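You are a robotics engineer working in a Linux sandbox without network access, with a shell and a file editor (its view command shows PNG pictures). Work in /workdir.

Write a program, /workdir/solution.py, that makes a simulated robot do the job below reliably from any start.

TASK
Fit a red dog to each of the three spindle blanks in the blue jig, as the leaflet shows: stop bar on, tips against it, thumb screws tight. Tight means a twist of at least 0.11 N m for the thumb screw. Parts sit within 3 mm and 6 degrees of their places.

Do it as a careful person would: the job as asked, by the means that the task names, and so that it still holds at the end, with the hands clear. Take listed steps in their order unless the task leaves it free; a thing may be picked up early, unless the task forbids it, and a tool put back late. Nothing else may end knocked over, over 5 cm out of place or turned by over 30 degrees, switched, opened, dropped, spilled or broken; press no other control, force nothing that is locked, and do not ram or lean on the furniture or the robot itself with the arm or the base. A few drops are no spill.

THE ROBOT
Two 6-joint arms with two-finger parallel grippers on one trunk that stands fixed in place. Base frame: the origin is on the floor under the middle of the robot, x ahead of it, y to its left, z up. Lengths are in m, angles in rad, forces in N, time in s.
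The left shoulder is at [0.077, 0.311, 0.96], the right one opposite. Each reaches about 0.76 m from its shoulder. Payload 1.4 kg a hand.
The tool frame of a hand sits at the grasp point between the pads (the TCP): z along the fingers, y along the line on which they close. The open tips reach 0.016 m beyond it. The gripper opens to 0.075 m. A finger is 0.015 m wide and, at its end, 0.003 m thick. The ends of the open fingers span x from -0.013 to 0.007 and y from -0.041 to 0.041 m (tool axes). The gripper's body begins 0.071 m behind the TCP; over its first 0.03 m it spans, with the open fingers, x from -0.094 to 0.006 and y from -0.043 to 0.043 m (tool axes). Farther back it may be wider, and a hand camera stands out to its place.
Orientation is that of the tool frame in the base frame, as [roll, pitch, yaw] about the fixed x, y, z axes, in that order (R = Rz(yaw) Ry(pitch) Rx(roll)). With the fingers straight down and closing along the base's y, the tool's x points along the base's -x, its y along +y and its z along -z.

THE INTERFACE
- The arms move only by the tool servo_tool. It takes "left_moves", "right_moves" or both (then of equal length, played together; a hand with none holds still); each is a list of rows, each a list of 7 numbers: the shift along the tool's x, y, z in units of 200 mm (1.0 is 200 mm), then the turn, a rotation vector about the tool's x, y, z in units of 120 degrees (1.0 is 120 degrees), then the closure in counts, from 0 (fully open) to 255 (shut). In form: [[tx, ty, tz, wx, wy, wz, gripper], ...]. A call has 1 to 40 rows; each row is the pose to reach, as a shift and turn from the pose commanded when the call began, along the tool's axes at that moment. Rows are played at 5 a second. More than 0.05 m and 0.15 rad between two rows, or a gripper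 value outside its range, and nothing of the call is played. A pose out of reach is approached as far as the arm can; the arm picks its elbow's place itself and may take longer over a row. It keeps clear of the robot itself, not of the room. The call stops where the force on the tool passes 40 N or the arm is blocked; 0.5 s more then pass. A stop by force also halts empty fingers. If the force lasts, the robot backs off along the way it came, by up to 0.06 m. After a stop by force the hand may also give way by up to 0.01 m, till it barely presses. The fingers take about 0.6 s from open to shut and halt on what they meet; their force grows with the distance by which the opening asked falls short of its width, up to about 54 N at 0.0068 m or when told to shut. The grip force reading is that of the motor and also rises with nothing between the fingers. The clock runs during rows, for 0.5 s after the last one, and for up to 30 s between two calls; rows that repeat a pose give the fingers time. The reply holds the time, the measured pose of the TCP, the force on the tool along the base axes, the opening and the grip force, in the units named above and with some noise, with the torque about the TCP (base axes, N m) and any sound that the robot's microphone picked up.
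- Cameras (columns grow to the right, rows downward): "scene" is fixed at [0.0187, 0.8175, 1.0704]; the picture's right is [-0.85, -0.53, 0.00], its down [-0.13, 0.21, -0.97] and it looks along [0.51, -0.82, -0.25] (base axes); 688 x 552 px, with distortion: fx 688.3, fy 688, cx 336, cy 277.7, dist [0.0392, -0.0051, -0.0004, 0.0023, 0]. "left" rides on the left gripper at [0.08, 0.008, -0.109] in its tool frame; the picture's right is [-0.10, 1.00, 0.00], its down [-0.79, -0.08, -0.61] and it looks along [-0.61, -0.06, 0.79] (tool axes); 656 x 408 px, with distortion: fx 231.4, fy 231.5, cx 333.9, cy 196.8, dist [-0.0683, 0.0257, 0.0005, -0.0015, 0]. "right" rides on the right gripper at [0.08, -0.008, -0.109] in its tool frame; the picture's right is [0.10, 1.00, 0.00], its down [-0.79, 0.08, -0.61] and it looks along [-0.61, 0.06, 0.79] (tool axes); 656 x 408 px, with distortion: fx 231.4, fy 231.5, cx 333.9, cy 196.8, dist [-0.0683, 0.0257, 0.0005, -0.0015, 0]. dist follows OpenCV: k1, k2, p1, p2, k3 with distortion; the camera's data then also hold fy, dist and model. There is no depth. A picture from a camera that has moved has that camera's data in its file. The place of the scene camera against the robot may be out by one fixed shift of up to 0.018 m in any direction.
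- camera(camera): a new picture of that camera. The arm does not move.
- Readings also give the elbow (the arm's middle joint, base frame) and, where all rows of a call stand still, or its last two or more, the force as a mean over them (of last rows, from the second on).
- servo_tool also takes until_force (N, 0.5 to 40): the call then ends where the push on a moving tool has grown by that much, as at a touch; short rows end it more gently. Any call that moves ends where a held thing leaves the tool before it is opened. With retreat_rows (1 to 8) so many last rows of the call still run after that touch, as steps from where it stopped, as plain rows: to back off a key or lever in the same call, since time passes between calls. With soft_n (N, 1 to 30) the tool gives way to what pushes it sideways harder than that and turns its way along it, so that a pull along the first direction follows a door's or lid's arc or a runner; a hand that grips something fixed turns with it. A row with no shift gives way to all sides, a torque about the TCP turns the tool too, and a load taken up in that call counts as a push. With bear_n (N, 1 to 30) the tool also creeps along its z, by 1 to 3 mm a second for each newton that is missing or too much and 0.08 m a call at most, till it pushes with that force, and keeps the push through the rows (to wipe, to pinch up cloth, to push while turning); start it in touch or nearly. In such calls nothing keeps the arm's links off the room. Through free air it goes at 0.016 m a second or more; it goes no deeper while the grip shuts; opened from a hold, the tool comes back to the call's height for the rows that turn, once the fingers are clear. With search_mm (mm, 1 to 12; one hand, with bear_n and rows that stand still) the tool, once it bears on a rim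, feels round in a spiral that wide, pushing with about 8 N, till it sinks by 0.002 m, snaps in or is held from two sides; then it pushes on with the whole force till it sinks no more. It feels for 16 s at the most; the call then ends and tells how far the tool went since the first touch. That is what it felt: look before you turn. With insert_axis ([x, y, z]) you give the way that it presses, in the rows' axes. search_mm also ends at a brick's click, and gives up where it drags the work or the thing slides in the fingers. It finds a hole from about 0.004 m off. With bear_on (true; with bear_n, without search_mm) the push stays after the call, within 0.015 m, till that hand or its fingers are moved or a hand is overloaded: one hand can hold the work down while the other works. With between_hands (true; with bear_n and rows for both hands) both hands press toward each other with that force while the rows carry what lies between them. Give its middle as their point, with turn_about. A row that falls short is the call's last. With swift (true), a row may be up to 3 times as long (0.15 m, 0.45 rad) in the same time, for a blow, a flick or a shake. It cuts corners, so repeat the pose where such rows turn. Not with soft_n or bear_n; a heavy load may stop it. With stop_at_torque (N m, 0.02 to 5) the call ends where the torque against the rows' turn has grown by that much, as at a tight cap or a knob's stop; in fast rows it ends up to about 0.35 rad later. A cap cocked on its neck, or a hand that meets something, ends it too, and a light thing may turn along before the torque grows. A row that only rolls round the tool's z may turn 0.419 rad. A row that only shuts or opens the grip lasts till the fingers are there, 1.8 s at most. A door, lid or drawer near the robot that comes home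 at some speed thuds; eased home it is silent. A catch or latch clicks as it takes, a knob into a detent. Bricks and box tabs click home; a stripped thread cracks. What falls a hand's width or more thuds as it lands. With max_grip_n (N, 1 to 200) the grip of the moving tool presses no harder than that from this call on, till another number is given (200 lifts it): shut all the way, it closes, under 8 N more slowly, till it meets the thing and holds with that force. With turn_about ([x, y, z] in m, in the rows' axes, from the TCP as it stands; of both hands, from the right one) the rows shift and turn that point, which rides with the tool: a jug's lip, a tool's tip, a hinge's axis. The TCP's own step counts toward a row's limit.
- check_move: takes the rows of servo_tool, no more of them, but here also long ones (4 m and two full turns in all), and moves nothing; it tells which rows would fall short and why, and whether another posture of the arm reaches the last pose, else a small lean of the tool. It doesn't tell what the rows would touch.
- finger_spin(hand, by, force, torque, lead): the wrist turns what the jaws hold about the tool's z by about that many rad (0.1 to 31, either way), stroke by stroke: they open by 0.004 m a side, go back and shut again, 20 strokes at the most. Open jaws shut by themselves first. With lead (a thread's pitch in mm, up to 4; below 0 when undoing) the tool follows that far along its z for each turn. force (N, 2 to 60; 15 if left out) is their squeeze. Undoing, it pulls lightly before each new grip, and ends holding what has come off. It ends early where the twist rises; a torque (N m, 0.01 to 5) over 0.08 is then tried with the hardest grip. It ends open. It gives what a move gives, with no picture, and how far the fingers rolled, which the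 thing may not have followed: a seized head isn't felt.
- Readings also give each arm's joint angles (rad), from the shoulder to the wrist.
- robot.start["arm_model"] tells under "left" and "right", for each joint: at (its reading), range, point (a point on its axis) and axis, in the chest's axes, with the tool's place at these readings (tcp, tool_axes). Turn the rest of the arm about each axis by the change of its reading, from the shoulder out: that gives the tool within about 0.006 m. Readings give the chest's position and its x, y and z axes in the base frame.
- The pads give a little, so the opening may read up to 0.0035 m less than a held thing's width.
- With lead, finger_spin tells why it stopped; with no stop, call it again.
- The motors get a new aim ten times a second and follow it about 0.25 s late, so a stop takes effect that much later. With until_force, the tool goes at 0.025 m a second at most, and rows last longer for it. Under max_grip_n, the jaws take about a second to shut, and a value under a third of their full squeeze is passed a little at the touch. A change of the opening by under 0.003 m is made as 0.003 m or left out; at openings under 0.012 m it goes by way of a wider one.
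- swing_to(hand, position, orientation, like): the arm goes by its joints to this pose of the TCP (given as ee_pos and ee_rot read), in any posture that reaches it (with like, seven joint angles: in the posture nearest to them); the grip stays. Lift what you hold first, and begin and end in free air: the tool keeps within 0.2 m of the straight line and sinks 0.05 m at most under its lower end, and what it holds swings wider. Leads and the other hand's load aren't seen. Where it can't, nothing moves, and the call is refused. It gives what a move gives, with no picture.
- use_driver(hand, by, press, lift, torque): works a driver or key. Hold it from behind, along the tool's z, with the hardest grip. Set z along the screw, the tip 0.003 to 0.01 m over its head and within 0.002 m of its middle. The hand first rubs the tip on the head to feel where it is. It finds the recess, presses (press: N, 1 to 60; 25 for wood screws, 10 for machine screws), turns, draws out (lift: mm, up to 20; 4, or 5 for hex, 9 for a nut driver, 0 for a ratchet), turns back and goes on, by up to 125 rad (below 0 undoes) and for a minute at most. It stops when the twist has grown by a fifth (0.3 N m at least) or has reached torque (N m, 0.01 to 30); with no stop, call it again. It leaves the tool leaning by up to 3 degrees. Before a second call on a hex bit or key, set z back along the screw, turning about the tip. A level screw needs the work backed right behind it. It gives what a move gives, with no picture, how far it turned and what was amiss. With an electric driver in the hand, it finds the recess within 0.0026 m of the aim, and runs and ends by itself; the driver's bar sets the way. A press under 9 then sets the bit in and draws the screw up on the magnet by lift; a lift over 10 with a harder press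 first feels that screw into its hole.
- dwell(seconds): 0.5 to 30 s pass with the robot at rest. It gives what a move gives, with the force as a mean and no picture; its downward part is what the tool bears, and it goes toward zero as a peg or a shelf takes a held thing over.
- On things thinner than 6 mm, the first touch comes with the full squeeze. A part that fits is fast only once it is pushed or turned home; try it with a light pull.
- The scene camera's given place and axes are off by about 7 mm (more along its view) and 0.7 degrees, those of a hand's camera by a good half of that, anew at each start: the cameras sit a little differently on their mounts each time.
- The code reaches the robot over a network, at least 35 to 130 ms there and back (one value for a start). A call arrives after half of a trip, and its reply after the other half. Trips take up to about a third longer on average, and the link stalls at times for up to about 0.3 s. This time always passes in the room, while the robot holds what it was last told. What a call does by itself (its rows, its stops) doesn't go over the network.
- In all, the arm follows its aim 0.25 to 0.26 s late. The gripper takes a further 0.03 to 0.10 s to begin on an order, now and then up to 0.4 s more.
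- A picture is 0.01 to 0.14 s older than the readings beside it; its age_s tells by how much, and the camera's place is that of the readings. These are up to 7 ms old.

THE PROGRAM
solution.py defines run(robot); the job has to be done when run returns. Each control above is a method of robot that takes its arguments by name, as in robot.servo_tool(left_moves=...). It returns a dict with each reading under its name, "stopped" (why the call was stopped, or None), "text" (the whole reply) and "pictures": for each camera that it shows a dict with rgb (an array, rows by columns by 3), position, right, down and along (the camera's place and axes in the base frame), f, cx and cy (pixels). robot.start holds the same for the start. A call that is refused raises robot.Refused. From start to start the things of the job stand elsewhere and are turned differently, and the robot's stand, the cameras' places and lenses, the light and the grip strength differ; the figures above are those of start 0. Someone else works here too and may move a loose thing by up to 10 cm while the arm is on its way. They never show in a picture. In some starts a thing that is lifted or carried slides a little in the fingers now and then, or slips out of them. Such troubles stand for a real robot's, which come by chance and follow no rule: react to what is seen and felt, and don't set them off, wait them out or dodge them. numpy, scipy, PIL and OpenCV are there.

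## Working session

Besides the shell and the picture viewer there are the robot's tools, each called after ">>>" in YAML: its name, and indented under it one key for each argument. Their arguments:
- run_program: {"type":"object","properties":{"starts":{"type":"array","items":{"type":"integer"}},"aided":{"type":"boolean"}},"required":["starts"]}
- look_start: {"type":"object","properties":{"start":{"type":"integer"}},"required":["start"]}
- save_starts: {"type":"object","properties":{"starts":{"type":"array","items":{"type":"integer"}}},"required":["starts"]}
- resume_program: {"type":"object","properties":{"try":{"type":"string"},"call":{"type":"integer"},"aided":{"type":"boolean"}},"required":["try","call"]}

Start 0 reads:
clock: 0.0
left_ee_pos: [0.2637, 0.4655, 1.0087]
left_ee_rot: [3.128, -0.002, -3.141]
left_force: [-0.1, 0.0, -0.1]
left_moment: [0.02, -0.01, 0.0]
left_finger_gap: 0.075
left_grip_force: 0.0
left_joint angles: [-0.581, 0.098, 0.0, 1.609, 1.428, 1.583, -0.581]
left_elbow: [0.0979, 0.325, 1.2228]
right_ee_pos: [0.2641, -0.4646, 0.9875]
right_ee_rot: [-3.129, 0.0, 3.14]
right_force: [-0.6, 0.7, -0.5]
right_moment: [0.0, 0.01, 0.01]
right_finger_gap: 0.075
right_grip_force: 0.0
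right_joint angles: [-0.581, 0.091, 0.0, 1.702, 1.344, 1.581, -0.579]
right_elbow: [0.0969, -0.324, 1.223]
chest position: [-0.0001, 0.0, 0.9599]
chest axes: [[1.0, 0.0004, 0.0], [-0.0004, 1.0, 0.0], [0.0, 0.0, 1.0]]
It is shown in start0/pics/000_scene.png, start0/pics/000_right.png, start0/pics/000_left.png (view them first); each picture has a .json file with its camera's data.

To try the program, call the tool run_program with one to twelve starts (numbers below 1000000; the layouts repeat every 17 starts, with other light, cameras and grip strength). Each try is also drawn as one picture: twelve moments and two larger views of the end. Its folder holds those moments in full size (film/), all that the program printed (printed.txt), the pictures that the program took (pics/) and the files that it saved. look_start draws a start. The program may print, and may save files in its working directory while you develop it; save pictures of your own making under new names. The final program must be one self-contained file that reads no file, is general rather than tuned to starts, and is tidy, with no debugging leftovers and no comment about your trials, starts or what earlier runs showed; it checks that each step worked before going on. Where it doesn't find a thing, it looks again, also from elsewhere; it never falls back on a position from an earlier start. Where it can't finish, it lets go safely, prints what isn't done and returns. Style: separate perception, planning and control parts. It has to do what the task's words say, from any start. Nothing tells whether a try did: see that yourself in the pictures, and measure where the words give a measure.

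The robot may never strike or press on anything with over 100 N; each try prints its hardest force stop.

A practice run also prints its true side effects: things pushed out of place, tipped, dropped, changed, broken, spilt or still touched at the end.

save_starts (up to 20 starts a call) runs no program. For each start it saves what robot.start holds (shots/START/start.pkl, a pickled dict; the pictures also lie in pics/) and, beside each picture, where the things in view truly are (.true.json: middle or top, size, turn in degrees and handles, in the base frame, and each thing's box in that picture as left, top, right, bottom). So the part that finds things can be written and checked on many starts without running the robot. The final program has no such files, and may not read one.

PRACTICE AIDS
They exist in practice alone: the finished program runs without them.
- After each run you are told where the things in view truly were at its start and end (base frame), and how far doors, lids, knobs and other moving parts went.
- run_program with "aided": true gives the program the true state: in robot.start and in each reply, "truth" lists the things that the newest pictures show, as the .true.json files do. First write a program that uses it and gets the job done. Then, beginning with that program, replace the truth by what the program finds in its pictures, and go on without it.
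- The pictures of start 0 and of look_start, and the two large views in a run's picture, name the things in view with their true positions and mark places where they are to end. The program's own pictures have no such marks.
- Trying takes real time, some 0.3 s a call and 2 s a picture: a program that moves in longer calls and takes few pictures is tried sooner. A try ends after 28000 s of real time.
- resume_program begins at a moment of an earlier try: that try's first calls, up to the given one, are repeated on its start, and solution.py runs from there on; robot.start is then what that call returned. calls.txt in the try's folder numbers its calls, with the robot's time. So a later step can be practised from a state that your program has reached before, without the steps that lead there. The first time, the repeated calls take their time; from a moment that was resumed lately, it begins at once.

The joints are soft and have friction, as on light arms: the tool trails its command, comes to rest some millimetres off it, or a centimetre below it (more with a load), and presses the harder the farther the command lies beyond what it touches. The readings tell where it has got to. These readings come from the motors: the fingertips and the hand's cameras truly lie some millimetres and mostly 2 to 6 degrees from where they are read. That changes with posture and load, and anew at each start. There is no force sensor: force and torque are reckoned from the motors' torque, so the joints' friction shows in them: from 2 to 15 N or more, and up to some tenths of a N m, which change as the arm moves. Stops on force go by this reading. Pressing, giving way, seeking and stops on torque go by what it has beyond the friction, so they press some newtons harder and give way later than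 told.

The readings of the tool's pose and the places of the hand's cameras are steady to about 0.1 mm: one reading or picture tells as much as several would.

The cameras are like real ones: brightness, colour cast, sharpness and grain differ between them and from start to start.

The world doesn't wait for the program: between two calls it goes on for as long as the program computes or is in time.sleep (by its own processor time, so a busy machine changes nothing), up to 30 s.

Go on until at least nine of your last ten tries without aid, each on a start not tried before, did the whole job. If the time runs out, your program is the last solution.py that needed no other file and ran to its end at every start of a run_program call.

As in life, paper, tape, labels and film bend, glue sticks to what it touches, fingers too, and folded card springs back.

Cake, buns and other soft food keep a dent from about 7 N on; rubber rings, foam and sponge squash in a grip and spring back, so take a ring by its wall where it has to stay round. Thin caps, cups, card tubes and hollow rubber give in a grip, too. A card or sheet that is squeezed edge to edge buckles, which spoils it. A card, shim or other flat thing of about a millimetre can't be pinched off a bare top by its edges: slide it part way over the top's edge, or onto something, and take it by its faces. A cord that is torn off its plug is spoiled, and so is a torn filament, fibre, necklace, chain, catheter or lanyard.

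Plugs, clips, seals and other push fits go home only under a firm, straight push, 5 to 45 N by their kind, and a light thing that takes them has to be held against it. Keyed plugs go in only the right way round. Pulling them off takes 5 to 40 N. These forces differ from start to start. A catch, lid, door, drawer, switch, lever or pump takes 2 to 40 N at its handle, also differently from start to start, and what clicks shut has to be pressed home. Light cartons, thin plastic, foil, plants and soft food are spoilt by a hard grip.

```bash
cd /workdir; ls -laR . | head -50; cat start0/pics/*.json; nproc; free -g; python3 -c "import cv2, numpy, scipy; print(cv2.__version__, numpy.__version__, scipy.__version__)"
```

```text
.:
total 16
drwxr-xr-x  4 agent agent 4096 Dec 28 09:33 .
drwxr-xr-x 22 root  root  4096 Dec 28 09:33 ..
drwxr-xr-x  2 agent agent 4096 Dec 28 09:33 pics
drwxr-xr-x  3 agent agent 4096 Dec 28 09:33 start0

./pics:
total 8
drwxr-xr-x 2 agent agent 4096 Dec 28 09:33 .
drwxr-xr-x 4 agent agent 4096 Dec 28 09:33 ..

./start0:
total 12
drwxr-xr-x 3 agent agent 4096 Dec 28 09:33 .
drwxr-xr-x 4 agent agent 4096 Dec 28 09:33 ..
drwxr-xr-x 2 agent agent 4096 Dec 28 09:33 pics

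./start0/pics:
total 1204
drwxr-xr-x 2 agent agent   4096 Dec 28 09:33 .
drwxr-xr-x 3 agent agent   4096 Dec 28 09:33 ..
-rw-r--r-- 1 agent agent    274 Jan  1  1970 000_left.json
-rw-r--r-- 1 agent agent 306450 Jan  1  1970 000_left.png
-rw-r--r-- 1 agent agent    278 Jan  1  1970 000_right.json
-rw-r--r-- 1 agent agent 361251 Jan  1  1970 000_right.png
-rw-r--r-- 1 agent agent    277 Jan  1  1970 000_scene.json
-rw-r--r-- 1 agent agent 539109 Jan  1  1970 000_scene.png
{"position": [0.1837, 0.4717, 1.1184], "right": [0.0977, 0.9951, 0.0122], "down": [0.7878, -0.0848, 0.61], "along": [0.6081, -0.05, -0.7923], "f": 231.4, "cx": 333.9, "cy": 196.8, "fy": 231.5, "dist": [-0.0683, 0.0257, 0.0005, -0.0015, 0], "model": "radial", "age_s": 0.086}{"position": [0.1837, -0.471, 1.0974], "right": [-0.0955, 0.9954, -0.0129], "down": [0.7872, 0.0835, 0.6111], "along": [0.6093, 0.0481, -0.7915], "f": 231.4, "cx": 333.9, "cy": 196.8, "fy": 231.5, "dist": [-0.0683, 0.0257, 0.0005, -0.0015, 0], "model": "radial", "age_s": 0.083}{"position": [0.0187, 0.8175, 1.0704], "right": [-0.8496, -0.5274, 0.0], "down": [-0.1298, 0.2091, -0.9692], "along": [0.5111, -0.8235, -0.2461], "f": 688.3, "cx": 336.0, "cy": 277.7, "fy": 688.0, "dist": [0.0392, -0.0051, -0.0004, 0.0023, 0], "model": "radial", "age_s": 0.08}2
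               total        used        free      shared  buff/cache   available
Mem:               3           0           3           0           0           3
Swap:              0           0           0
4.12.0 2.3.5 1.16.1
```

View /workdir/start0/pics/000_scene.png

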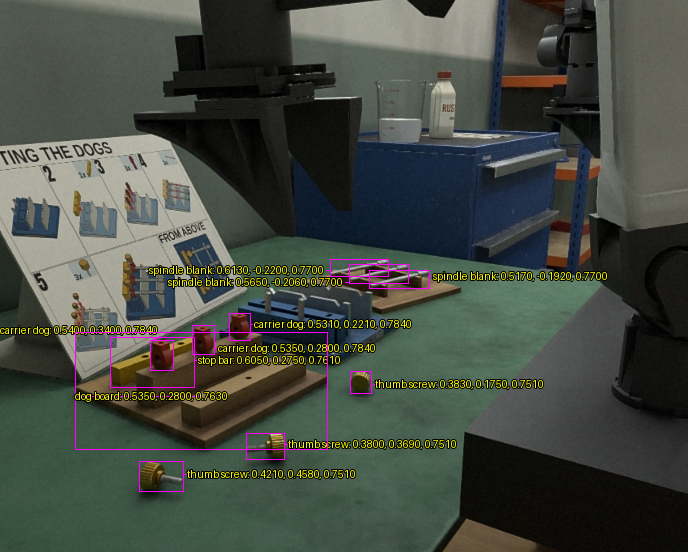

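View /workdir/start0/pics/000_right.png

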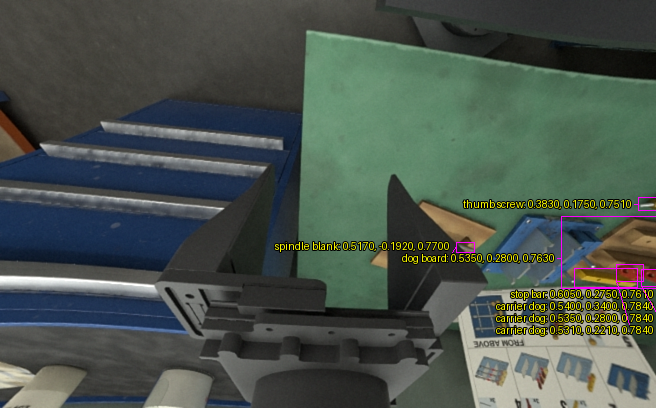

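View /workdir/start0/pics/000_left.png

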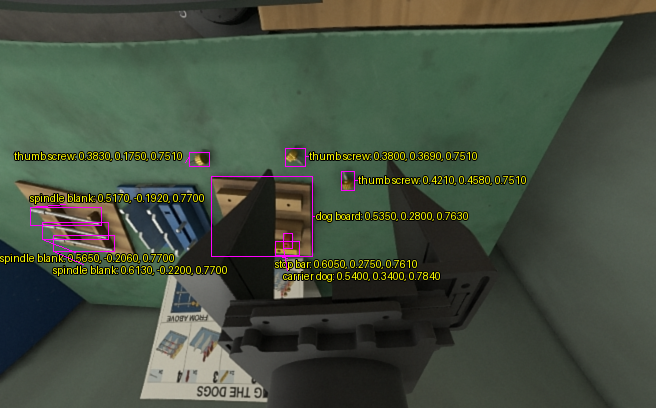

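>>> save_starts:
  starts: [0,1,2,3,4,5,6,7,8,9,10,11,12,13,14,15,16]

```text
shots/0: start.pkl, pics/000_scene.true.json, pics/000_right.true.json, pics/000_left.true.json
shots/1: start.pkl, pics/000_scene.true.json, pics/000_right.true.json, pics/000_left.true.json
shots/2: start.pkl, pics/000_scene.true.json, pics/000_right.true.json, pics/000_left.true.json
shots/3: start.pkl, pics/000_scene.true.json, pics/000_right.true.json, pics/000_left.true.json
shots/4: start.pkl, pics/000_scene.true.json, pics/000_right.true.json, pics/000_left.true.json
shots/5: start.pkl, pics/000_scene.true.json, pics/000_right.true.json, pics/000_left.true.json
shots/6: start.pkl, pics/000_scene.true.json, pics/000_right.true.json, pics/000_left.true.json
shots/7: start.pkl, pics/000_scene.true.json, pics/000_right.true.json, pics/000_left.true.json
shots/8: start.pkl, pics/000_scene.true.json, pics/000_right.true.json, pics/000_left.true.json
shots/9: start.pkl, pics/000_scene.true.json, pics/000_right.true.json, pics/000_left.true.json
shots/10: start.pkl, pics/000_scene.true.json, pics/000_right.true.json, pics/000_left.true.json
shots/11: start.pkl, pics/000_scene.true.json, pics/000_right.true.json, pics/000_left.true.json
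shots/12: start.pkl, pics/000_scene.true.json, pics/000_right.true.json, pics/000_left.true.json
shots/13: start.pkl, pics/000_scene.true.json, pics/000_right.true.json, pics/000_left.true.json
shots/14: start.pkl, pics/000_scene.true.json, pics/000_right.true.json, pics/000_left.true.json
shots/15: start.pkl, pics/000_scene.true.json, pics/000_right.true.json, pics/000_left.true.json
shots/16: start.pkl, pics/000_scene.true.json, pics/000_right.true.json, pics/000_left.true.json
```

```bash
cd /workdir; ls -R shots/0; cat shots/0/pics/000_scene.true.json; echo; python3 -c "
import pickle
d=pickle.load(open('shots/0/start.pkl','rb'))
for k,v in d.items():
    if k=='pictures':
        for c,p in v.items(): print(c,{a:(b if a!='rgb' else b.shape) for a,b in p.items()})
    else: print(k,':',v)
"
```

```text
shots/0:
pics
start.pkl

shots/0/pics:
000_left.json
000_left.png
000_left.true.json
000_right.json
000_right.png
000_right.true.json
000_scene.json
000_scene.png
000_scene.true.json
{"time_s": 0.0, "things": [{"name": "stop bar", "centre": [0.605, 0.275, 0.761], "size": [0.016, 0.14, 0.022], "yaw": -4.0, "tilt": 0, "foot_top_z": [0.75, 0.772], "box": [110, 337, 194, 387]}, {"name": "carrier dog", "centre": [0.54, 0.34, 0.784], "size": [0.012, 0.025, 0.061], "yaw": -94.0, "tilt": 0, "foot_top_z": [0.753, 0.814], "box": [150, 340, 173, 370]}, {"name": "spindle blank", "centre": [0.517, -0.192, 0.77], "size": [0.012, 0.012, 0.14], "yaw": 147.0, "tilt": 90, "foot_top_z": [0.764, 0.776], "box": [369, 270, 429, 288]}, {"name": "carrier dog", "centre": [0.535, 0.28, 0.784], "size": [0.012, 0.025, 0.061], "yaw": -94.0, "tilt": 0, "foot_top_z": [0.753, 0.814], "box": [192, 325, 214, 354]}, {"name": "spindle blank", "centre": [0.565, -0.206, 0.77], "size": [0.012, 0.012, 0.14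], "yaw": 73.0, "tilt": 90, "foot_top_z": [0.764, 0.776], "box": [349, 264, 408, 283]}, {"name": "carrier dog", "centre": [0.531, 0.221, 0.784], "size": [0.012, 0.025, 0.061], "yaw": -94.0, "tilt": 0, "foot_top_z": [0.753, 0.814], "box": [229, 313, 250, 340]}, {"name": "spindle blank", "centre": [0.613, -0.22, 0.77], "size": [0.012, 0.012, 0.14], "yaw": 0.0, "tilt": 90, "foot_top_z": [0.764, 0.776], "box": [330, 259, 388, 276]}, {"name": "thumb screw", "centre": [0.421, 0.458, 0.751], "size": [0.022, 0.022, 0.035], "yaw": 104.0, "tilt": 90, "foot_top_z": [0.737, 0.765], "box": [139, 461, 183, 491]}, {"name": "thumb screw", "centre": [0.38, 0.369, 0.751], "size": [0.022, 0.022, 0.035], "yaw": -44.0, "tilt": 90, "foot_top_z": [0.737, 0.765], "box": [246, 433, 284, 459]}, {"name": "thumb screw", "centre": [0.383, 0.175, 0.751], "size": [0.022, 0.022, 0.035], "yaw": -163.0, "tilt": 90, "foot_top_z": [0.738, 0.764], "box": [350, 371, 371, 393]}, {"name": "dog board", "centre": [0.535, 0.28, 0.763], "size": [0.2, 0.21, 0.046], "yaw": -94.0, "tilt": 0, "foot_top_z": [0.74, 0.786], "box": [75, 332, 327, 449]}]}
stopped : None
text : clock: 0.0
left_ee_pos: [0.2637, 0.4655, 1.0087]
left_ee_rot: [3.128, -0.002, -3.141]
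left_force: [-0.1, 0.0, -0.1]
left_moment: [0.02, -0.01, 0.0]
left_finger_gap: 0.075
left_grip_force: 0.0
left_joint angles: [-0.581, 0.098, 0.0, 1.609, 1.428, 1.583, -0.581]
left_elbow: [0.0979, 0.325, 1.2228]
right_ee_pos: [0.2641, -0.4646, 0.9875]
right_ee_rot: [-3.129, 0.0, 3.14]
right_force: [-0.6, 0.7, -0.5]
right_moment: [0.0, 0.01, 0.01]
right_finger_gap: 0.075
right_grip_force: 0.0
right_joint angles: [-0.581, 0.091, 0.0, 1.702, 1.344, 1.581, -0.579]
right_elbow: [0.0969, -0.324, 1.223]
chest position: [-0.0001, 0.0, 0.9599]
chest axes: [[1.0, 0.0004, 0.0], [-0.0004, 1.0, 0.0], [0.0, 0.0, 1.0]]
clock : 0.0
left_ee_pos : [0.2637, 0.4655, 1.0087]
left_ee_rot : [3.128, -0.002, -3.141]
left_force : [-0.1, 0.0, -0.1]
left_moment : [0.02, -0.01, 0.0]
left_finger_gap : 0.075
left_grip_force : 0.0
left_joint angles : [-0.581, 0.098, 0.0, 1.609, 1.428, 1.583, -0.581]
left_elbow : [0.0979, 0.325, 1.2228]
right_ee_pos : [0.2641, -0.4646, 0.9875]
right_ee_rot : [-3.129, 0.0, 3.14]
right_force : [-0.6, 0.7, -0.5]
right_moment : [0.0, 0.01, 0.01]
right_finger_gap : 0.075
right_grip_force : 0.0
right_joint angles : [-0.581, 0.091, 0.0, 1.702, 1.344, 1.581, -0.579]
right_elbow : [0.0969, -0.324, 1.223]
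chest position : [-0.0001, 0.0, 0.9599]
chest axes : [[1.0, 0.0004, 0.0], [-0.0004, 1.0, 0.0], [0.0, 0.0, 1.0]]
scene {'position': array([0.0187, 0.8175, 1.0704]), 'right': array([-0.8496, -0.5274,  0.    ]), 'down': array([-0.1298,  0.2091, -0.9692]), 'along': array([ 0.5111, -0.8235, -0.2461]), 'f': 688.3, 'cx': 336.0, 'cy': 277.7, 'fy': 688.0, 'dist': array([ 0.0392, -0.0051, -0.0004,  0.0023,  0.    ]), 'model': 'radial', 'age_s': 0.08, 'rgb': (552, 688, 3)}
right {'position': array([ 0.1837, -0.471 ,  1.0974]), 'right': array([-0.0955,  0.9954, -0.0129]), 'down': array([0.7872, 0.0835, 0.6111]), 'along': array([ 0.6093,  0.0481, -0.7915]), 'f': 231.4, 'cx': 333.9, 'cy': 196.8, 'fy': 231.5, 'dist': array([-0.0683,  0.0257,  0.0005, -0.0015,  0.    ]), 'model': 'radial', 'age_s': 0.083, 'rgb': (408, 656, 3)}
left {'position': array([0.1837, 0.4717, 1.1184]), 'right': array([0.0977, 0.9951, 0.0122]), 'down': array([ 0.7878, -0.0848,  0.61  ]), 'along': array([ 0.6081, -0.05  , -0.7923]), 'f': 231.4, 'cx': 333.9, 'cy': 196.8, 'fy': 231.5, 'dist': array([-0.0683,  0.0257,  0.0005, -0.0015,  0.    ]), 'model': 'radial', 'age_s': 0.086, 'rgb': (408, 656, 3)}
arm_model : {'left': {'at': [-0.58102, 0.09739, 0.0, 1.61007, 1.42785, 1.58301, -0.58172], 'range': [[-2.58309, 3.01942], [-1.53589, 2.05949], [0.0, 0.0], [0.03491, 3.05433], [-1.53589, 1.53589], [0.03491, 3.10669], [-2.05949, 2.05949]], 'point': [[0.06, 0.3, -0.0409], [0.0767, 0.311, 0.0], [0.0767, 0.311, 0.0], [0.0982, 0.325, 0.2627], [0.3079, 0.4627, 0.2888], [0.3413, 0.4847, 0.2151], [0.3082, 0.4635, 0.1795]], 'axis': [[0.0, 0.0, -1.0], [-0.5489, 0.8359, 0.0], [0.0, 0.0, 0.0], [-0.5489, 0.8359, 0.0], [-0.5489, 0.8359, 0.0], [0.8359, 0.5488, 0.0064], [0.0014, -0.0138, 0.9999]], 'slides': [False, False, False, False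, False, False, False], 'tcp': [0.2641, 0.4654, 0.0486], 'tool_axes': [[-1.0, 0.0007, 0.0014], [0.0007, 0.9999, 0.0138], [-0.0014, 0.0138, -0.9999]]}, 'right': {'at': [-0.58154, 0.09058, 0.0, 1.701, 1.34373, 1.5804, -0.57893], 'range': [[-2.58309, 3.01942], [-1.53589, 2.05949], [0.0, 0.0], [0.03491, 3.05433], [-1.53589, 1.53589], [0.03491, 3.10669], [-2.05949, 2.05949]], 'point': [[0.06, -0.3, -0.0409], [0.0767, -0.311, 0.0], [0.0767, -0.311, 0.0], [0.0967, -0.3241, 0.2629], [0.3074, -0.4626, 0.2678], [0.3408, -0.4846, 0.194], [0.3078, -0.4633, 0.1585]], 'axis': [[0.0, 0.0, 1.0], [0.5492, 0.8357, 0.0], [0.0, 0.0, 0.0], [0.5492, 0.8357, 0.0], [0.5492, 0.8357, 0.0], [-0.8356, 0.5492, -0.0063], [-0.0001, -0.0115, -0.9999]], 'slides': [False, False, False, False, False, False, False], 'tcp': [0.2638, -0.4647, 0.0275], 'tool_axes': [[-1.0, 0.0026, 0.0], [0.0026, 0.9999, -0.0115], [-0.0001, -0.0115, -0.9999]]}}
```

```bash
cd /workdir; cat > dump_truth.py <<'E'
import json,sys,glob
for s in range(17):
    th={}
    for c in ['scene','left','right']:
        for t in json.load(open(f'shots/{s}/pics/000_{c}.true.json'))['things']:
            th[(t['name'],tuple(t['centre']))]=t
    print('== start',s)
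    for k in sorted(th):
        t=th[k]; print('  ',t['name'],t['centre'],t['size'],t['yaw'],t['tilt'],t['foot_top_z'], {a:b for a,b in t.items() if a not in ('name','centre','size','yaw','tilt','foot_top_z','box')} or '')
E
python3 dump_truth.py; python3 -c "
from PIL import Image
W=Image.new('RGB',(688*3,552*3))
for i in range(9):
    W.paste(Image.open(f'shots/{i}/pics/000_scene.png'),((i%3)*688,(i//3)*552))
W.save('pics/m0.png')
W=Image.new('RGB',(688*3,552*3))
for i in range(9,17):
    W.paste(Image.open(f'shots/{i}/pics/000_scene.png'),(((i-9)%3)*688,((i-9)//3)*552))
W.save('pics/m1.png')
"
```

```text
== start 0
   carrier dog [0.531, 0.221, 0.784] [0.012, 0.025, 0.061] -94.0 0 [0.753, 0.814] 
   carrier dog [0.535, 0.28, 0.784] [0.012, 0.025, 0.061] -94.0 0 [0.753, 0.814] 
   carrier dog [0.54, 0.34, 0.784] [0.012, 0.025, 0.061] -94.0 0 [0.753, 0.814] 
   dog board [0.535, 0.28, 0.763] [0.2, 0.21, 0.046] -94.0 0 [0.74, 0.786] 
   spindle blank [0.517, -0.192, 0.77] [0.012, 0.012, 0.14] 147.0 90 [0.764, 0.776] 
   spindle blank [0.565, -0.206, 0.77] [0.012, 0.012, 0.14] 73.0 90 [0.764, 0.776] 
   spindle blank [0.613, -0.22, 0.77] [0.012, 0.012, 0.14] 0.0 90 [0.764, 0.776] 
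   stop bar [0.605, 0.275, 0.761] [0.016, 0.14, 0.022] -4.0 0 [0.75, 0.772] 
   thumb screw [0.38, 0.369, 0.751] [0.022, 0.022, 0.035] -44.0 90 [0.737, 0.765] 
   thumb screw [0.383, 0.175, 0.751] [0.022, 0.022, 0.035] -163.0 90 [0.738, 0.764] 
   thumb screw [0.421, 0.458, 0.751] [0.022, 0.022, 0.035] 104.0 90 [0.737, 0.765] 
== start 1
   blank board [0.534, -0.31, 0.755] [0.2, 0.21, 0.031] -88.0 0 [0.74, 0.771] 
   carrier dog [0.56, 0.138, 0.784] [0.012, 0.025, 0.061] -107.0 0 [0.753, 0.814] 
   carrier dog [0.577, 0.195, 0.784] [0.012, 0.025, 0.061] -107.0 0 [0.753, 0.814] 
   carrier dog [0.595, 0.253, 0.784] [0.012, 0.025, 0.061] -107.0 0 [0.753, 0.814] 
   dog board [0.577, 0.195, 0.763] [0.2, 0.21, 0.046] -107.0 0 [0.74, 0.786] 
   spindle blank [0.485, -0.311, 0.77] [0.012, 0.012, 0.14] 165.0 90 [0.764, 0.776] 
   spindle blank [0.534, -0.31, 0.77] [0.012, 0.012, 0.14] 92.0 90 [0.764, 0.776] 
   spindle blank [0.584, -0.308, 0.77] [0.012, 0.012, 0.14] 18.0 90 [0.764, 0.776] 
   stop bar [0.644, 0.175, 0.761] [0.016, 0.14, 0.022] -17.0 0 [0.75, 0.772] 
   thumb screw [0.389, 0.202, 0.751] [0.022, 0.022, 0.035] -142.0 90 [0.737, 0.765] 
   thumb screw [0.422, 0.155, 0.751] [0.022, 0.022, 0.035] -96.0 90 [0.738, 0.764] 
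   thumb screw [0.474, 0.193, 0.758] [0.022, 0.022, 0.035] 72.0 70 [0.742, 0.775] 
== start 2
   blank board [0.476, -0.318, 0.755] [0.2, 0.21, 0.031] -102.0 0 [0.74, 0.771] 
   carrier dog [0.552, 0.214, 0.784] [0.012, 0.025, 0.061] -83.0 0 [0.753, 0.814] 
   carrier dog [0.559, 0.155, 0.784] [0.012, 0.025, 0.061] -83.0 0 [0.753, 0.814] 
   carrier dog [0.567, 0.095, 0.784] [0.012, 0.025, 0.061] -83.0 0 [0.753, 0.814] 
   dog board [0.559, 0.155, 0.763] [0.2, 0.21, 0.046] -83.0 0 [0.74, 0.786] 
   spindle blank [0.427, -0.307, 0.77] [0.012, 0.012, 0.14] 152.0 90 [0.764, 0.776] 
   spindle blank [0.476, -0.318, 0.77] [0.012, 0.012, 0.14] 78.0 90 [0.764, 0.776] 
   spindle blank [0.525, -0.328, 0.77] [0.012, 0.012, 0.14] 5.0 90 [0.764, 0.776] 
   stop bar [0.682, 0.194, 0.759] [0.016, 0.14, 0.022] -97.0 6 [0.74, 0.777] 
   thumb screw [0.4, 0.182, 0.751] [0.022, 0.022, 0.035] -142.0 90 [0.737, 0.766] 
   thumb screw [0.484, 0.006, 0.757] [0.022, 0.022, 0.035] 77.0 180 [0.74, 0.775] 
   thumb screw [0.525, 0.113, 0.758] [0.022, 0.022, 0.035] 98.0 70 [0.742, 0.775] 
== start 3
   carrier dog [0.462, 0.308, 0.784] [0.012, 0.025, 0.061] -87.0 0 [0.753, 0.814] 
   carrier dog [0.465, 0.249, 0.784] [0.012, 0.025, 0.061] -87.0 0 [0.753, 0.814] 
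   carrier dog [0.469, 0.189, 0.784] [0.012, 0.025, 0.061] -87.0 0 [0.753, 0.814] 
   dog board [0.465, 0.249, 0.763] [0.2, 0.21, 0.046] -87.0 0 [0.74, 0.786] 
   spindle blank [0.507, -0.229, 0.77] [0.012, 0.012, 0.14] 150.0 90 [0.764, 0.776] 
   spindle blank [0.555, -0.241, 0.77] [0.012, 0.012, 0.14] 76.0 90 [0.764, 0.776] 
   spindle blank [0.604, -0.253, 0.77] [0.012, 0.012, 0.14] 2.0 90 [0.764, 0.776] 
   stop bar [0.566, 0.269, 0.761] [0.016, 0.14, 0.022] 13.0 0 [0.75, 0.772] 
   thumb screw [0.353, 0.122, 0.751] [0.022, 0.022, 0.035] -100.0 90 [0.739, 0.763] 
   thumb screw [0.356, 0.444, 0.751] [0.022, 0.022, 0.035] 87.0 90 [0.736, 0.766] 
   thumb screw [0.421, 0.275, 0.758] [0.022, 0.022, 0.035] 97.0 70 [0.742, 0.775] 
== start 4
   blank board [0.501, -0.352, 0.755] [0.2, 0.21, 0.031] -89.0 0 [0.74, 0.771] 
   carrier dog [0.555, 0.176, 0.784] [0.012, 0.025, 0.061] -89.0 0 [0.753, 0.814] 
   carrier dog [0.557, 0.116, 0.784] [0.012, 0.025, 0.061] -89.0 0 [0.753, 0.814] 
   carrier dog [0.558, 0.057, 0.784] [0.012, 0.025, 0.061] -89.0 0 [0.753, 0.814] 
   dog board [0.557, 0.116, 0.763] [0.2, 0.21, 0.046] -89.0 0 [0.74, 0.786] 
   spindle blank [0.451, -0.354, 0.77] [0.012, 0.012, 0.14] 165.0 90 [0.764, 0.776] 
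   spindle blank [0.501, -0.352, 0.77] [0.012, 0.012, 0.14] 91.0 90 [0.764, 0.776] 
   spindle blank [0.551, -0.351, 0.77] [0.012, 0.012, 0.14] 18.0 90 [0.764, 0.776] 
   stop bar [0.65, 0.127, 0.761] [0.016, 0.14, 0.022] 54.0 0 [0.75, 0.772] 
   thumb screw [0.386, 0.112, 0.751] [0.022, 0.022, 0.035] -94.0 90 [0.737, 0.765] 
   thumb screw [0.435, 0.046, 0.751] [0.022, 0.022, 0.035] -143.0 90 [0.738, 0.764] 
   thumb screw [0.449, 0.158, 0.753] [0.022, 0.022, 0.035] -127.0 96 [0.737, 0.769] 
== start 5
   blank board [0.541, -0.165, 0.755] [0.2, 0.21, 0.031] -86.0 0 [0.74, 0.771] 
   carrier dog [0.504, 0.426, 0.784] [0.012, 0.025, 0.061] -84.0 0 [0.753, 0.814] 
   carrier dog [0.51, 0.366, 0.784] [0.012, 0.025, 0.061] -84.0 0 [0.753, 0.814] 
   carrier dog [0.516, 0.306, 0.784] [0.012, 0.025, 0.061] -84.0 0 [0.753, 0.814] 
   dog board [0.51, 0.366, 0.763] [0.2, 0.21, 0.046] -84.0 0 [0.74, 0.786] 
   spindle blank [0.491, -0.168, 0.77] [0.012, 0.012, 0.14] 168.0 90 [0.764, 0.776] 
   spindle blank [0.541, -0.165, 0.77] [0.012, 0.012, 0.14] 94.0 90 [0.764, 0.776] 
   spindle blank [0.591, -0.161, 0.77] [0.012, 0.012, 0.14] 21.0 90 [0.764, 0.776] 
   stop bar [0.603, 0.409, 0.761] [0.016, 0.14, 0.022] 136.0 0 [0.75, 0.772] 
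   thumb screw [0.324, 0.468, 0.751] [0.022, 0.022, 0.035] 157.0 90 [0.736, 0.766] 
   thumb screw [0.403, 0.38, 0.753] [0.022, 0.022, 0.035] -124.0 97 [0.738, 0.768] 
   thumb screw [0.485, 0.204, 0.751] [0.022, 0.022, 0.035] -44.0 90 [0.739, 0.763] 
== start 6
   blank board [0.518, -0.215, 0.755] [0.2, 0.21, 0.031] -100.0 0 [0.74, 0.771] 
   carrier dog [0.572, 0.302, 0.784] [0.012, 0.025, 0.061] -81.0 0 [0.753, 0.814] 
   carrier dog [0.581, 0.243, 0.784] [0.012, 0.025, 0.061] -81.0 0 [0.753, 0.814] 
   carrier dog [0.59, 0.184, 0.784] [0.012, 0.025, 0.061] -81.0 0 [0.753, 0.814] 
   dog board [0.581, 0.243, 0.763] [0.2, 0.21, 0.046] -81.0 0 [0.74, 0.786] 
   spindle blank [0.468, -0.206, 0.77] [0.012, 0.012, 0.14] 154.0 90 [0.764, 0.776] 
   spindle blank [0.518, -0.215, 0.77] [0.012, 0.012, 0.14] 80.0 90 [0.764, 0.776] 
   spindle blank [0.567, -0.223, 0.77] [0.012, 0.012, 0.14] 7.0 90 [0.764, 0.776] 
   stop bar [0.65, 0.254, 0.761] [0.016, 0.14, 0.022] 9.0 0 [0.75, 0.772] 
   thumb screw [0.374, 0.18, 0.751] [0.022, 0.022, 0.035] 48.0 90 [0.74, 0.762] 
   thumb screw [0.407, 0.319, 0.751] [0.022, 0.022, 0.035] -103.0 90 [0.738, 0.764] 
   thumb screw [0.482, 0.248, 0.758] [0.022, 0.022, 0.035] -80.0 70 [0.742, 0.775] 
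== start 7
   carrier dog [0.515, 0.311, 0.784] [0.012, 0.025, 0.061] -81.0 0 [0.753, 0.814] 
   carrier dog [0.525, 0.252, 0.784] [0.012, 0.025, 0.061] -81.0 0 [0.753, 0.814] 
   carrier dog [0.534, 0.192, 0.784] [0.012, 0.025, 0.061] -81.0 0 [0.753, 0.814] 
   dog board [0.525, 0.252, 0.763] [0.2, 0.21, 0.046] -81.0 0 [0.74, 0.786] 
   spindle blank [0.528, -0.232, 0.77] [0.012, 0.012, 0.14] 145.0 90 [0.764, 0.776] 
   spindle blank [0.575, -0.248, 0.77] [0.012, 0.012, 0.14] 71.0 90 [0.764, 0.776] 
   spindle blank [0.623, -0.265, 0.77] [0.012, 0.012, 0.14] -3.0 90 [0.764, 0.776] 
   stop bar [0.705, 0.263, 0.751] [0.016, 0.14, 0.022] 179.0 0 [0.74, 0.762] 
   thumb screw [0.388, 0.303, 0.757] [0.022, 0.022, 0.035] -177.0 180 [0.74, 0.775] 
   thumb screw [0.434, 0.118, 0.751] [0.022, 0.022, 0.035] -116.0 90 [0.738, 0.764] 
   thumb screw [0.481, 0.289, 0.758] [0.022, 0.022, 0.035] 80.0 70 [0.742, 0.775] 
== start 8
   blank board [0.43, -0.29, 0.755] [0.2, 0.21, 0.031] -114.0 0 [0.74, 0.771] 
   carrier dog [0.571, 0.131, 0.784] [0.012, 0.025, 0.061] -91.0 0 [0.753, 0.814] 
   carrier dog [0.571, 0.191, 0.784] [0.012, 0.025, 0.061] -91.0 0 [0.753, 0.814] 
   carrier dog [0.572, 0.251, 0.784] [0.012, 0.025, 0.061] -91.0 0 [0.753, 0.814] 
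   dog board [0.571, 0.191, 0.763] [0.2, 0.21, 0.046] -91.0 0 [0.74, 0.786] 
   spindle blank [0.384, -0.269, 0.77] [0.012, 0.012, 0.14] 140.0 90 [0.764, 0.776] 
   spindle blank [0.43, -0.29, 0.77] [0.012, 0.012, 0.14] 66.0 90 [0.764, 0.776] 
   spindle blank [0.475, -0.31, 0.77] [0.012, 0.012, 0.14] -7.0 90 [0.764, 0.776] 
   stop bar [0.684, 0.22, 0.76] [0.016, 0.14, 0.022] -104.0 8 [0.74, 0.78] 
   thumb screw [0.424, 0.266, 0.751] [0.022, 0.022, 0.035] -179.0 90 [0.738, 0.764] 
   thumb screw [0.446, 0.229, 0.751] [0.022, 0.022, 0.035] 152.0 90 [0.737, 0.765] 
   thumb screw [0.498, 0.095, 0.758] [0.022, 0.022, 0.035] 1.0 70 [0.742, 0.775] 
== start 9
   carrier dog [0.573, 0.259, 0.784] [0.012, 0.025, 0.061] -90.0 0 [0.753, 0.814] 
   carrier dog [0.573, 0.319, 0.784] [0.012, 0.025, 0.061] -90.0 0 [0.753, 0.814] 
   carrier dog [0.574, 0.379, 0.784] [0.012, 0.025, 0.061] -90.0 0 [0.753, 0.814] 
   dog board [0.573, 0.319, 0.763] [0.2, 0.21, 0.046] -90.0 0 [0.74, 0.786] 
   spindle blank [0.481, -0.14, 0.77] [0.012, 0.012, 0.14] 147.0 90 [0.764, 0.776] 
   spindle blank [0.529, -0.154, 0.77] [0.012, 0.012, 0.14] 74.0 90 [0.764, 0.776] 
   spindle blank [0.577, -0.168, 0.77] [0.012, 0.012, 0.14] 0.0 90 [0.764, 0.776] 
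   stop bar [0.643, 0.318, 0.761] [0.016, 0.14, 0.022] 0.0 0 [0.75, 0.772] 
   thumb screw [0.409, 0.239, 0.751] [0.022, 0.022, 0.035] 8.0 90 [0.737, 0.765] 
   thumb screw [0.409, 0.325, 0.751] [0.022, 0.022, 0.035] 142.0 90 [0.738, 0.764] 
   thumb screw [0.501, 0.469, 0.751] [0.022, 0.022, 0.035] 80.0 90 [0.74, 0.762] 
== start 10
   blank board [0.563, -0.245, 0.755] [0.2, 0.21, 0.031] -102.0 0 [0.74, 0.771] 
   carrier dog [0.564, 0.207, 0.784] [0.012, 0.025, 0.061] -96.0 0 [0.753, 0.814] 
   carrier dog [0.57, 0.266, 0.784] [0.012, 0.025, 0.061] -96.0 0 [0.753, 0.814] 
   carrier dog [0.576, 0.326, 0.784] [0.012, 0.025, 0.061] -96.0 0 [0.753, 0.814] 
   dog board [0.57, 0.266, 0.763] [0.2, 0.21, 0.046] -96.0 0 [0.74, 0.786] 
   spindle blank [0.514, -0.235, 0.77] [0.012, 0.012, 0.14] 151.0 90 [0.764, 0.776] 
   spindle blank [0.563, -0.245, 0.77] [0.012, 0.012, 0.14] 78.0 90 [0.764, 0.776] 
   spindle blank [0.612, -0.256, 0.77] [0.012, 0.012, 0.14] 4.0 90 [0.764, 0.776] 
   stop bar [0.687, 0.291, 0.76] [0.016, 0.14, 0.022] -48.0 10 [0.74, 0.779] 
   thumb screw [0.41, 0.196, 0.751] [0.022, 0.022, 0.035] -172.0 90 [0.738, 0.764] 
   thumb screw [0.477, 0.183, 0.758] [0.022, 0.022, 0.035] -10.0 70 [0.742, 0.775] 
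   thumb screw [0.548, 0.341, 0.758] [0.022, 0.022, 0.035] 31.0 70 [0.742, 0.775] 
== start 11
   carrier dog [0.529, 0.383, 0.784] [0.012, 0.025, 0.061] -89.0 0 [0.753, 0.814] 
   carrier dog [0.53, 0.323, 0.784] [0.012, 0.025, 0.061] -89.0 0 [0.753, 0.814] 
   carrier dog [0.531, 0.263, 0.784] [0.012, 0.025, 0.061] -89.0 0 [0.753, 0.814] 
   dog board [0.53, 0.323, 0.763] [0.2, 0.21, 0.046] -89.0 0 [0.74, 0.786] 
   spindle blank [0.514, -0.136, 0.77] [0.012, 0.012, 0.14] 130.0 90 [0.764, 0.776] 
   spindle blank [0.556, -0.163, 0.77] [0.012, 0.012, 0.14] 57.0 90 [0.764, 0.776] 
   spindle blank [0.598, -0.191, 0.77] [0.012, 0.012, 0.14] -17.0 90 [0.764, 0.776] 
   stop bar [0.617, 0.294, 0.761] [0.016, 0.14, 0.022] -90.0 0 [0.75, 0.772] 
   thumb screw [0.371, 0.378, 0.751] [0.022, 0.022, 0.035] 125.0 90 [0.737, 0.765] 
   thumb screw [0.397, 0.316, 0.751] [0.022, 0.022, 0.035] -130.0 90 [0.738, 0.764] 
   thumb screw [0.512, 0.202, 0.751] [0.022, 0.022, 0.035] -105.0 90 [0.737, 0.765] 
== start 12
   blank board [0.493, -0.309, 0.755] [0.2, 0.21, 0.031] -78.0 0 [0.74, 0.771] 
   carrier dog [0.55, 0.115, 0.784] [0.012, 0.025, 0.061] -90.0 0 [0.753, 0.814] 
   carrier dog [0.55, 0.175, 0.784] [0.012, 0.025, 0.061] -90.0 0 [0.753, 0.814] 
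   carrier dog [0.55, 0.235, 0.784] [0.012, 0.025, 0.061] -90.0 0 [0.753, 0.814] 
   dog board [0.55, 0.175, 0.763] [0.2, 0.21, 0.046] -90.0 0 [0.74, 0.786] 
   spindle blank [0.444, -0.319, 0.77] [0.012, 0.012, 0.14] 176.0 90 [0.764, 0.776] 
   spindle blank [0.493, -0.309, 0.77] [0.012, 0.012, 0.14] 102.0 90 [0.764, 0.776] 
   spindle blank [0.542, -0.298, 0.77] [0.012, 0.012, 0.14] 28.0 90 [0.764, 0.776] 
   stop bar [0.658, 0.179, 0.761] [0.016, 0.14, 0.022] 49.0 10 [0.74, 0.781] 
   thumb screw [0.406, 0.212, 0.751] [0.022, 0.022, 0.035] -170.0 90 [0.738, 0.764] 
   thumb screw [0.427, 0.134, 0.751] [0.022, 0.022, 0.035] 114.0 90 [0.738, 0.764] 
   thumb screw [0.462, 0.308, 0.751] [0.022, 0.022, 0.035] -12.0 90 [0.737, 0.765] 
== start 13
   blank board [0.456, -0.234, 0.755] [0.2, 0.21, 0.031] -83.0 0 [0.74, 0.771] 
   carrier dog [0.565, 0.189, 0.784] [0.012, 0.025, 0.061] -97.0 0 [0.753, 0.814] 
   carrier dog [0.572, 0.249, 0.784] [0.012, 0.025, 0.061] -97.0 0 [0.753, 0.814] 
   carrier dog [0.58, 0.309, 0.784] [0.012, 0.025, 0.061] -97.0 0 [0.753, 0.814] 
   dog board [0.572, 0.249, 0.763] [0.2, 0.21, 0.046] -97.0 0 [0.74, 0.786] 
   spindle blank [0.407, -0.24, 0.77] [0.012, 0.012, 0.14] 171.0 90 [0.764, 0.776] 
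   spindle blank [0.456, -0.234, 0.77] [0.012, 0.012, 0.14] 97.0 90 [0.764, 0.776] 
   spindle blank [0.506, -0.228, 0.77] [0.012, 0.012, 0.14] 23.0 90 [0.764, 0.776] 
   stop bar [0.64, 0.276, 0.761] [0.016, 0.14, 0.022] 167.0 0 [0.75, 0.772] 
   thumb screw [0.384, 0.155, 0.751] [0.022, 0.022, 0.035] -156.0 90 [0.736, 0.766] 
   thumb screw [0.454, 0.269, 0.751] [0.022, 0.022, 0.035] -143.0 90 [0.74, 0.762] 
   thumb screw [0.523, 0.403, 0.751] [0.022, 0.022, 0.035] -69.0 90 [0.737, 0.765] 
== start 14
   blank board [0.554, -0.282, 0.755] [0.2, 0.21, 0.031] -99.0 0 [0.74, 0.771] 
   carrier dog [0.543, 0.268, 0.784] [0.012, 0.025, 0.061] -84.0 0 [0.753, 0.814] 
   carrier dog [0.549, 0.208, 0.784] [0.012, 0.025, 0.061] -84.0 0 [0.753, 0.814] 
   carrier dog [0.555, 0.149, 0.784] [0.012, 0.025, 0.061] -84.0 0 [0.753, 0.814] 
   dog board [0.549, 0.208, 0.763] [0.2, 0.21, 0.046] -84.0 0 [0.74, 0.786] 
   spindle blank [0.505, -0.274, 0.77] [0.012, 0.012, 0.14] 155.0 90 [0.764, 0.776] 
   spindle blank [0.554, -0.282, 0.77] [0.012, 0.012, 0.14] 81.0 90 [0.764, 0.776] 
   spindle blank [0.603, -0.29, 0.77] [0.012, 0.012, 0.14] 7.0 90 [0.764, 0.776] 
   stop bar [0.619, 0.215, 0.761] [0.016, 0.14, 0.022] 6.0 0 [0.75, 0.772] 
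   thumb screw [0.382, 0.179, 0.751] [0.022, 0.022, 0.035] -150.0 90 [0.738, 0.764] 
   thumb screw [0.43, 0.02, 0.757] [0.022, 0.022, 0.035] -166.0 180 [0.74, 0.775] 
   thumb screw [0.44, 0.227, 0.754] [0.022, 0.022, 0.035] 116.0 46 [0.733, 0.774] 
== start 15
   carrier dog [0.498, 0.275, 0.784] [0.012, 0.025, 0.061] -76.0 0 [0.753, 0.814] 
   carrier dog [0.512, 0.216, 0.784] [0.012, 0.025, 0.061] -76.0 0 [0.753, 0.814] 
   carrier dog [0.527, 0.158, 0.784] [0.012, 0.025, 0.061] -76.0 0 [0.753, 0.814] 
   dog board [0.512, 0.216, 0.763] [0.2, 0.21, 0.046] -76.0 0 [0.74, 0.786] 
   spindle blank [0.528, -0.292, 0.77] [0.012, 0.012, 0.14] 143.0 90 [0.764, 0.776] 
   spindle blank [0.575, -0.31, 0.77] [0.012, 0.012, 0.14] 70.0 90 [0.764, 0.776] 
   spindle blank [0.622, -0.327, 0.77] [0.012, 0.012, 0.14] -4.0 90 [0.764, 0.776] 
   stop bar [0.612, 0.279, 0.76] [0.016, 0.14, 0.022] -73.0 8 [0.74, 0.78] 
   thumb screw [0.373, 0.144, 0.751] [0.022, 0.022, 0.035] 21.0 90 [0.737, 0.765] 
   thumb screw [0.381, 0.278, 0.754] [0.022, 0.022, 0.035] -173.0 46 [0.734, 0.774] 
   thumb screw [0.527, 0.09, 0.751] [0.022, 0.022, 0.035] -125.0 90 [0.738, 0.764] 
== start 16
   blank board [0.494, -0.21, 0.755] [0.2, 0.21, 0.031] -90.0 0 [0.74, 0.771] 
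   carrier dog [0.376, 0.274, 0.784] [0.012, 0.025, 0.061] -58.0 0 [0.753, 0.814] 
   carrier dog [0.407, 0.223, 0.784] [0.012, 0.025, 0.061] -58.0 0 [0.753, 0.814] 
   carrier dog [0.439, 0.172, 0.784] [0.012, 0.025, 0.061] -58.0 0 [0.753, 0.814] 
   dog board [0.407, 0.223, 0.763] [0.2, 0.21, 0.046] -58.0 0 [0.74, 0.786] 
   spindle blank [0.444, -0.21, 0.77] [0.012, 0.012, 0.14] 164.0 90 [0.764, 0.776] 
   spindle blank [0.494, -0.21, 0.77] [0.012, 0.012, 0.14] 90.0 90 [0.764, 0.776] 
   spindle blank [0.544, -0.21, 0.77] [0.012, 0.012, 0.14] 16.0 90 [0.764, 0.776] 
   stop bar [0.542, 0.265, 0.748] [0.016, 0.14, 0.022] 35.0 90 [0.74, 0.756] 
   thumb screw [0.264, 0.221, 0.751] [0.022, 0.022, 0.035] 150.0 90 [0.738, 0.764] 
   thumb screw [0.348, 0.049, 0.751] [0.022, 0.022, 0.035] 67.0 90 [0.738, 0.764] 
   thumb screw [0.38, 0.197, 0.761] [0.022, 0.022, 0.035] 17.0 90 [0.747, 0.775] 
```

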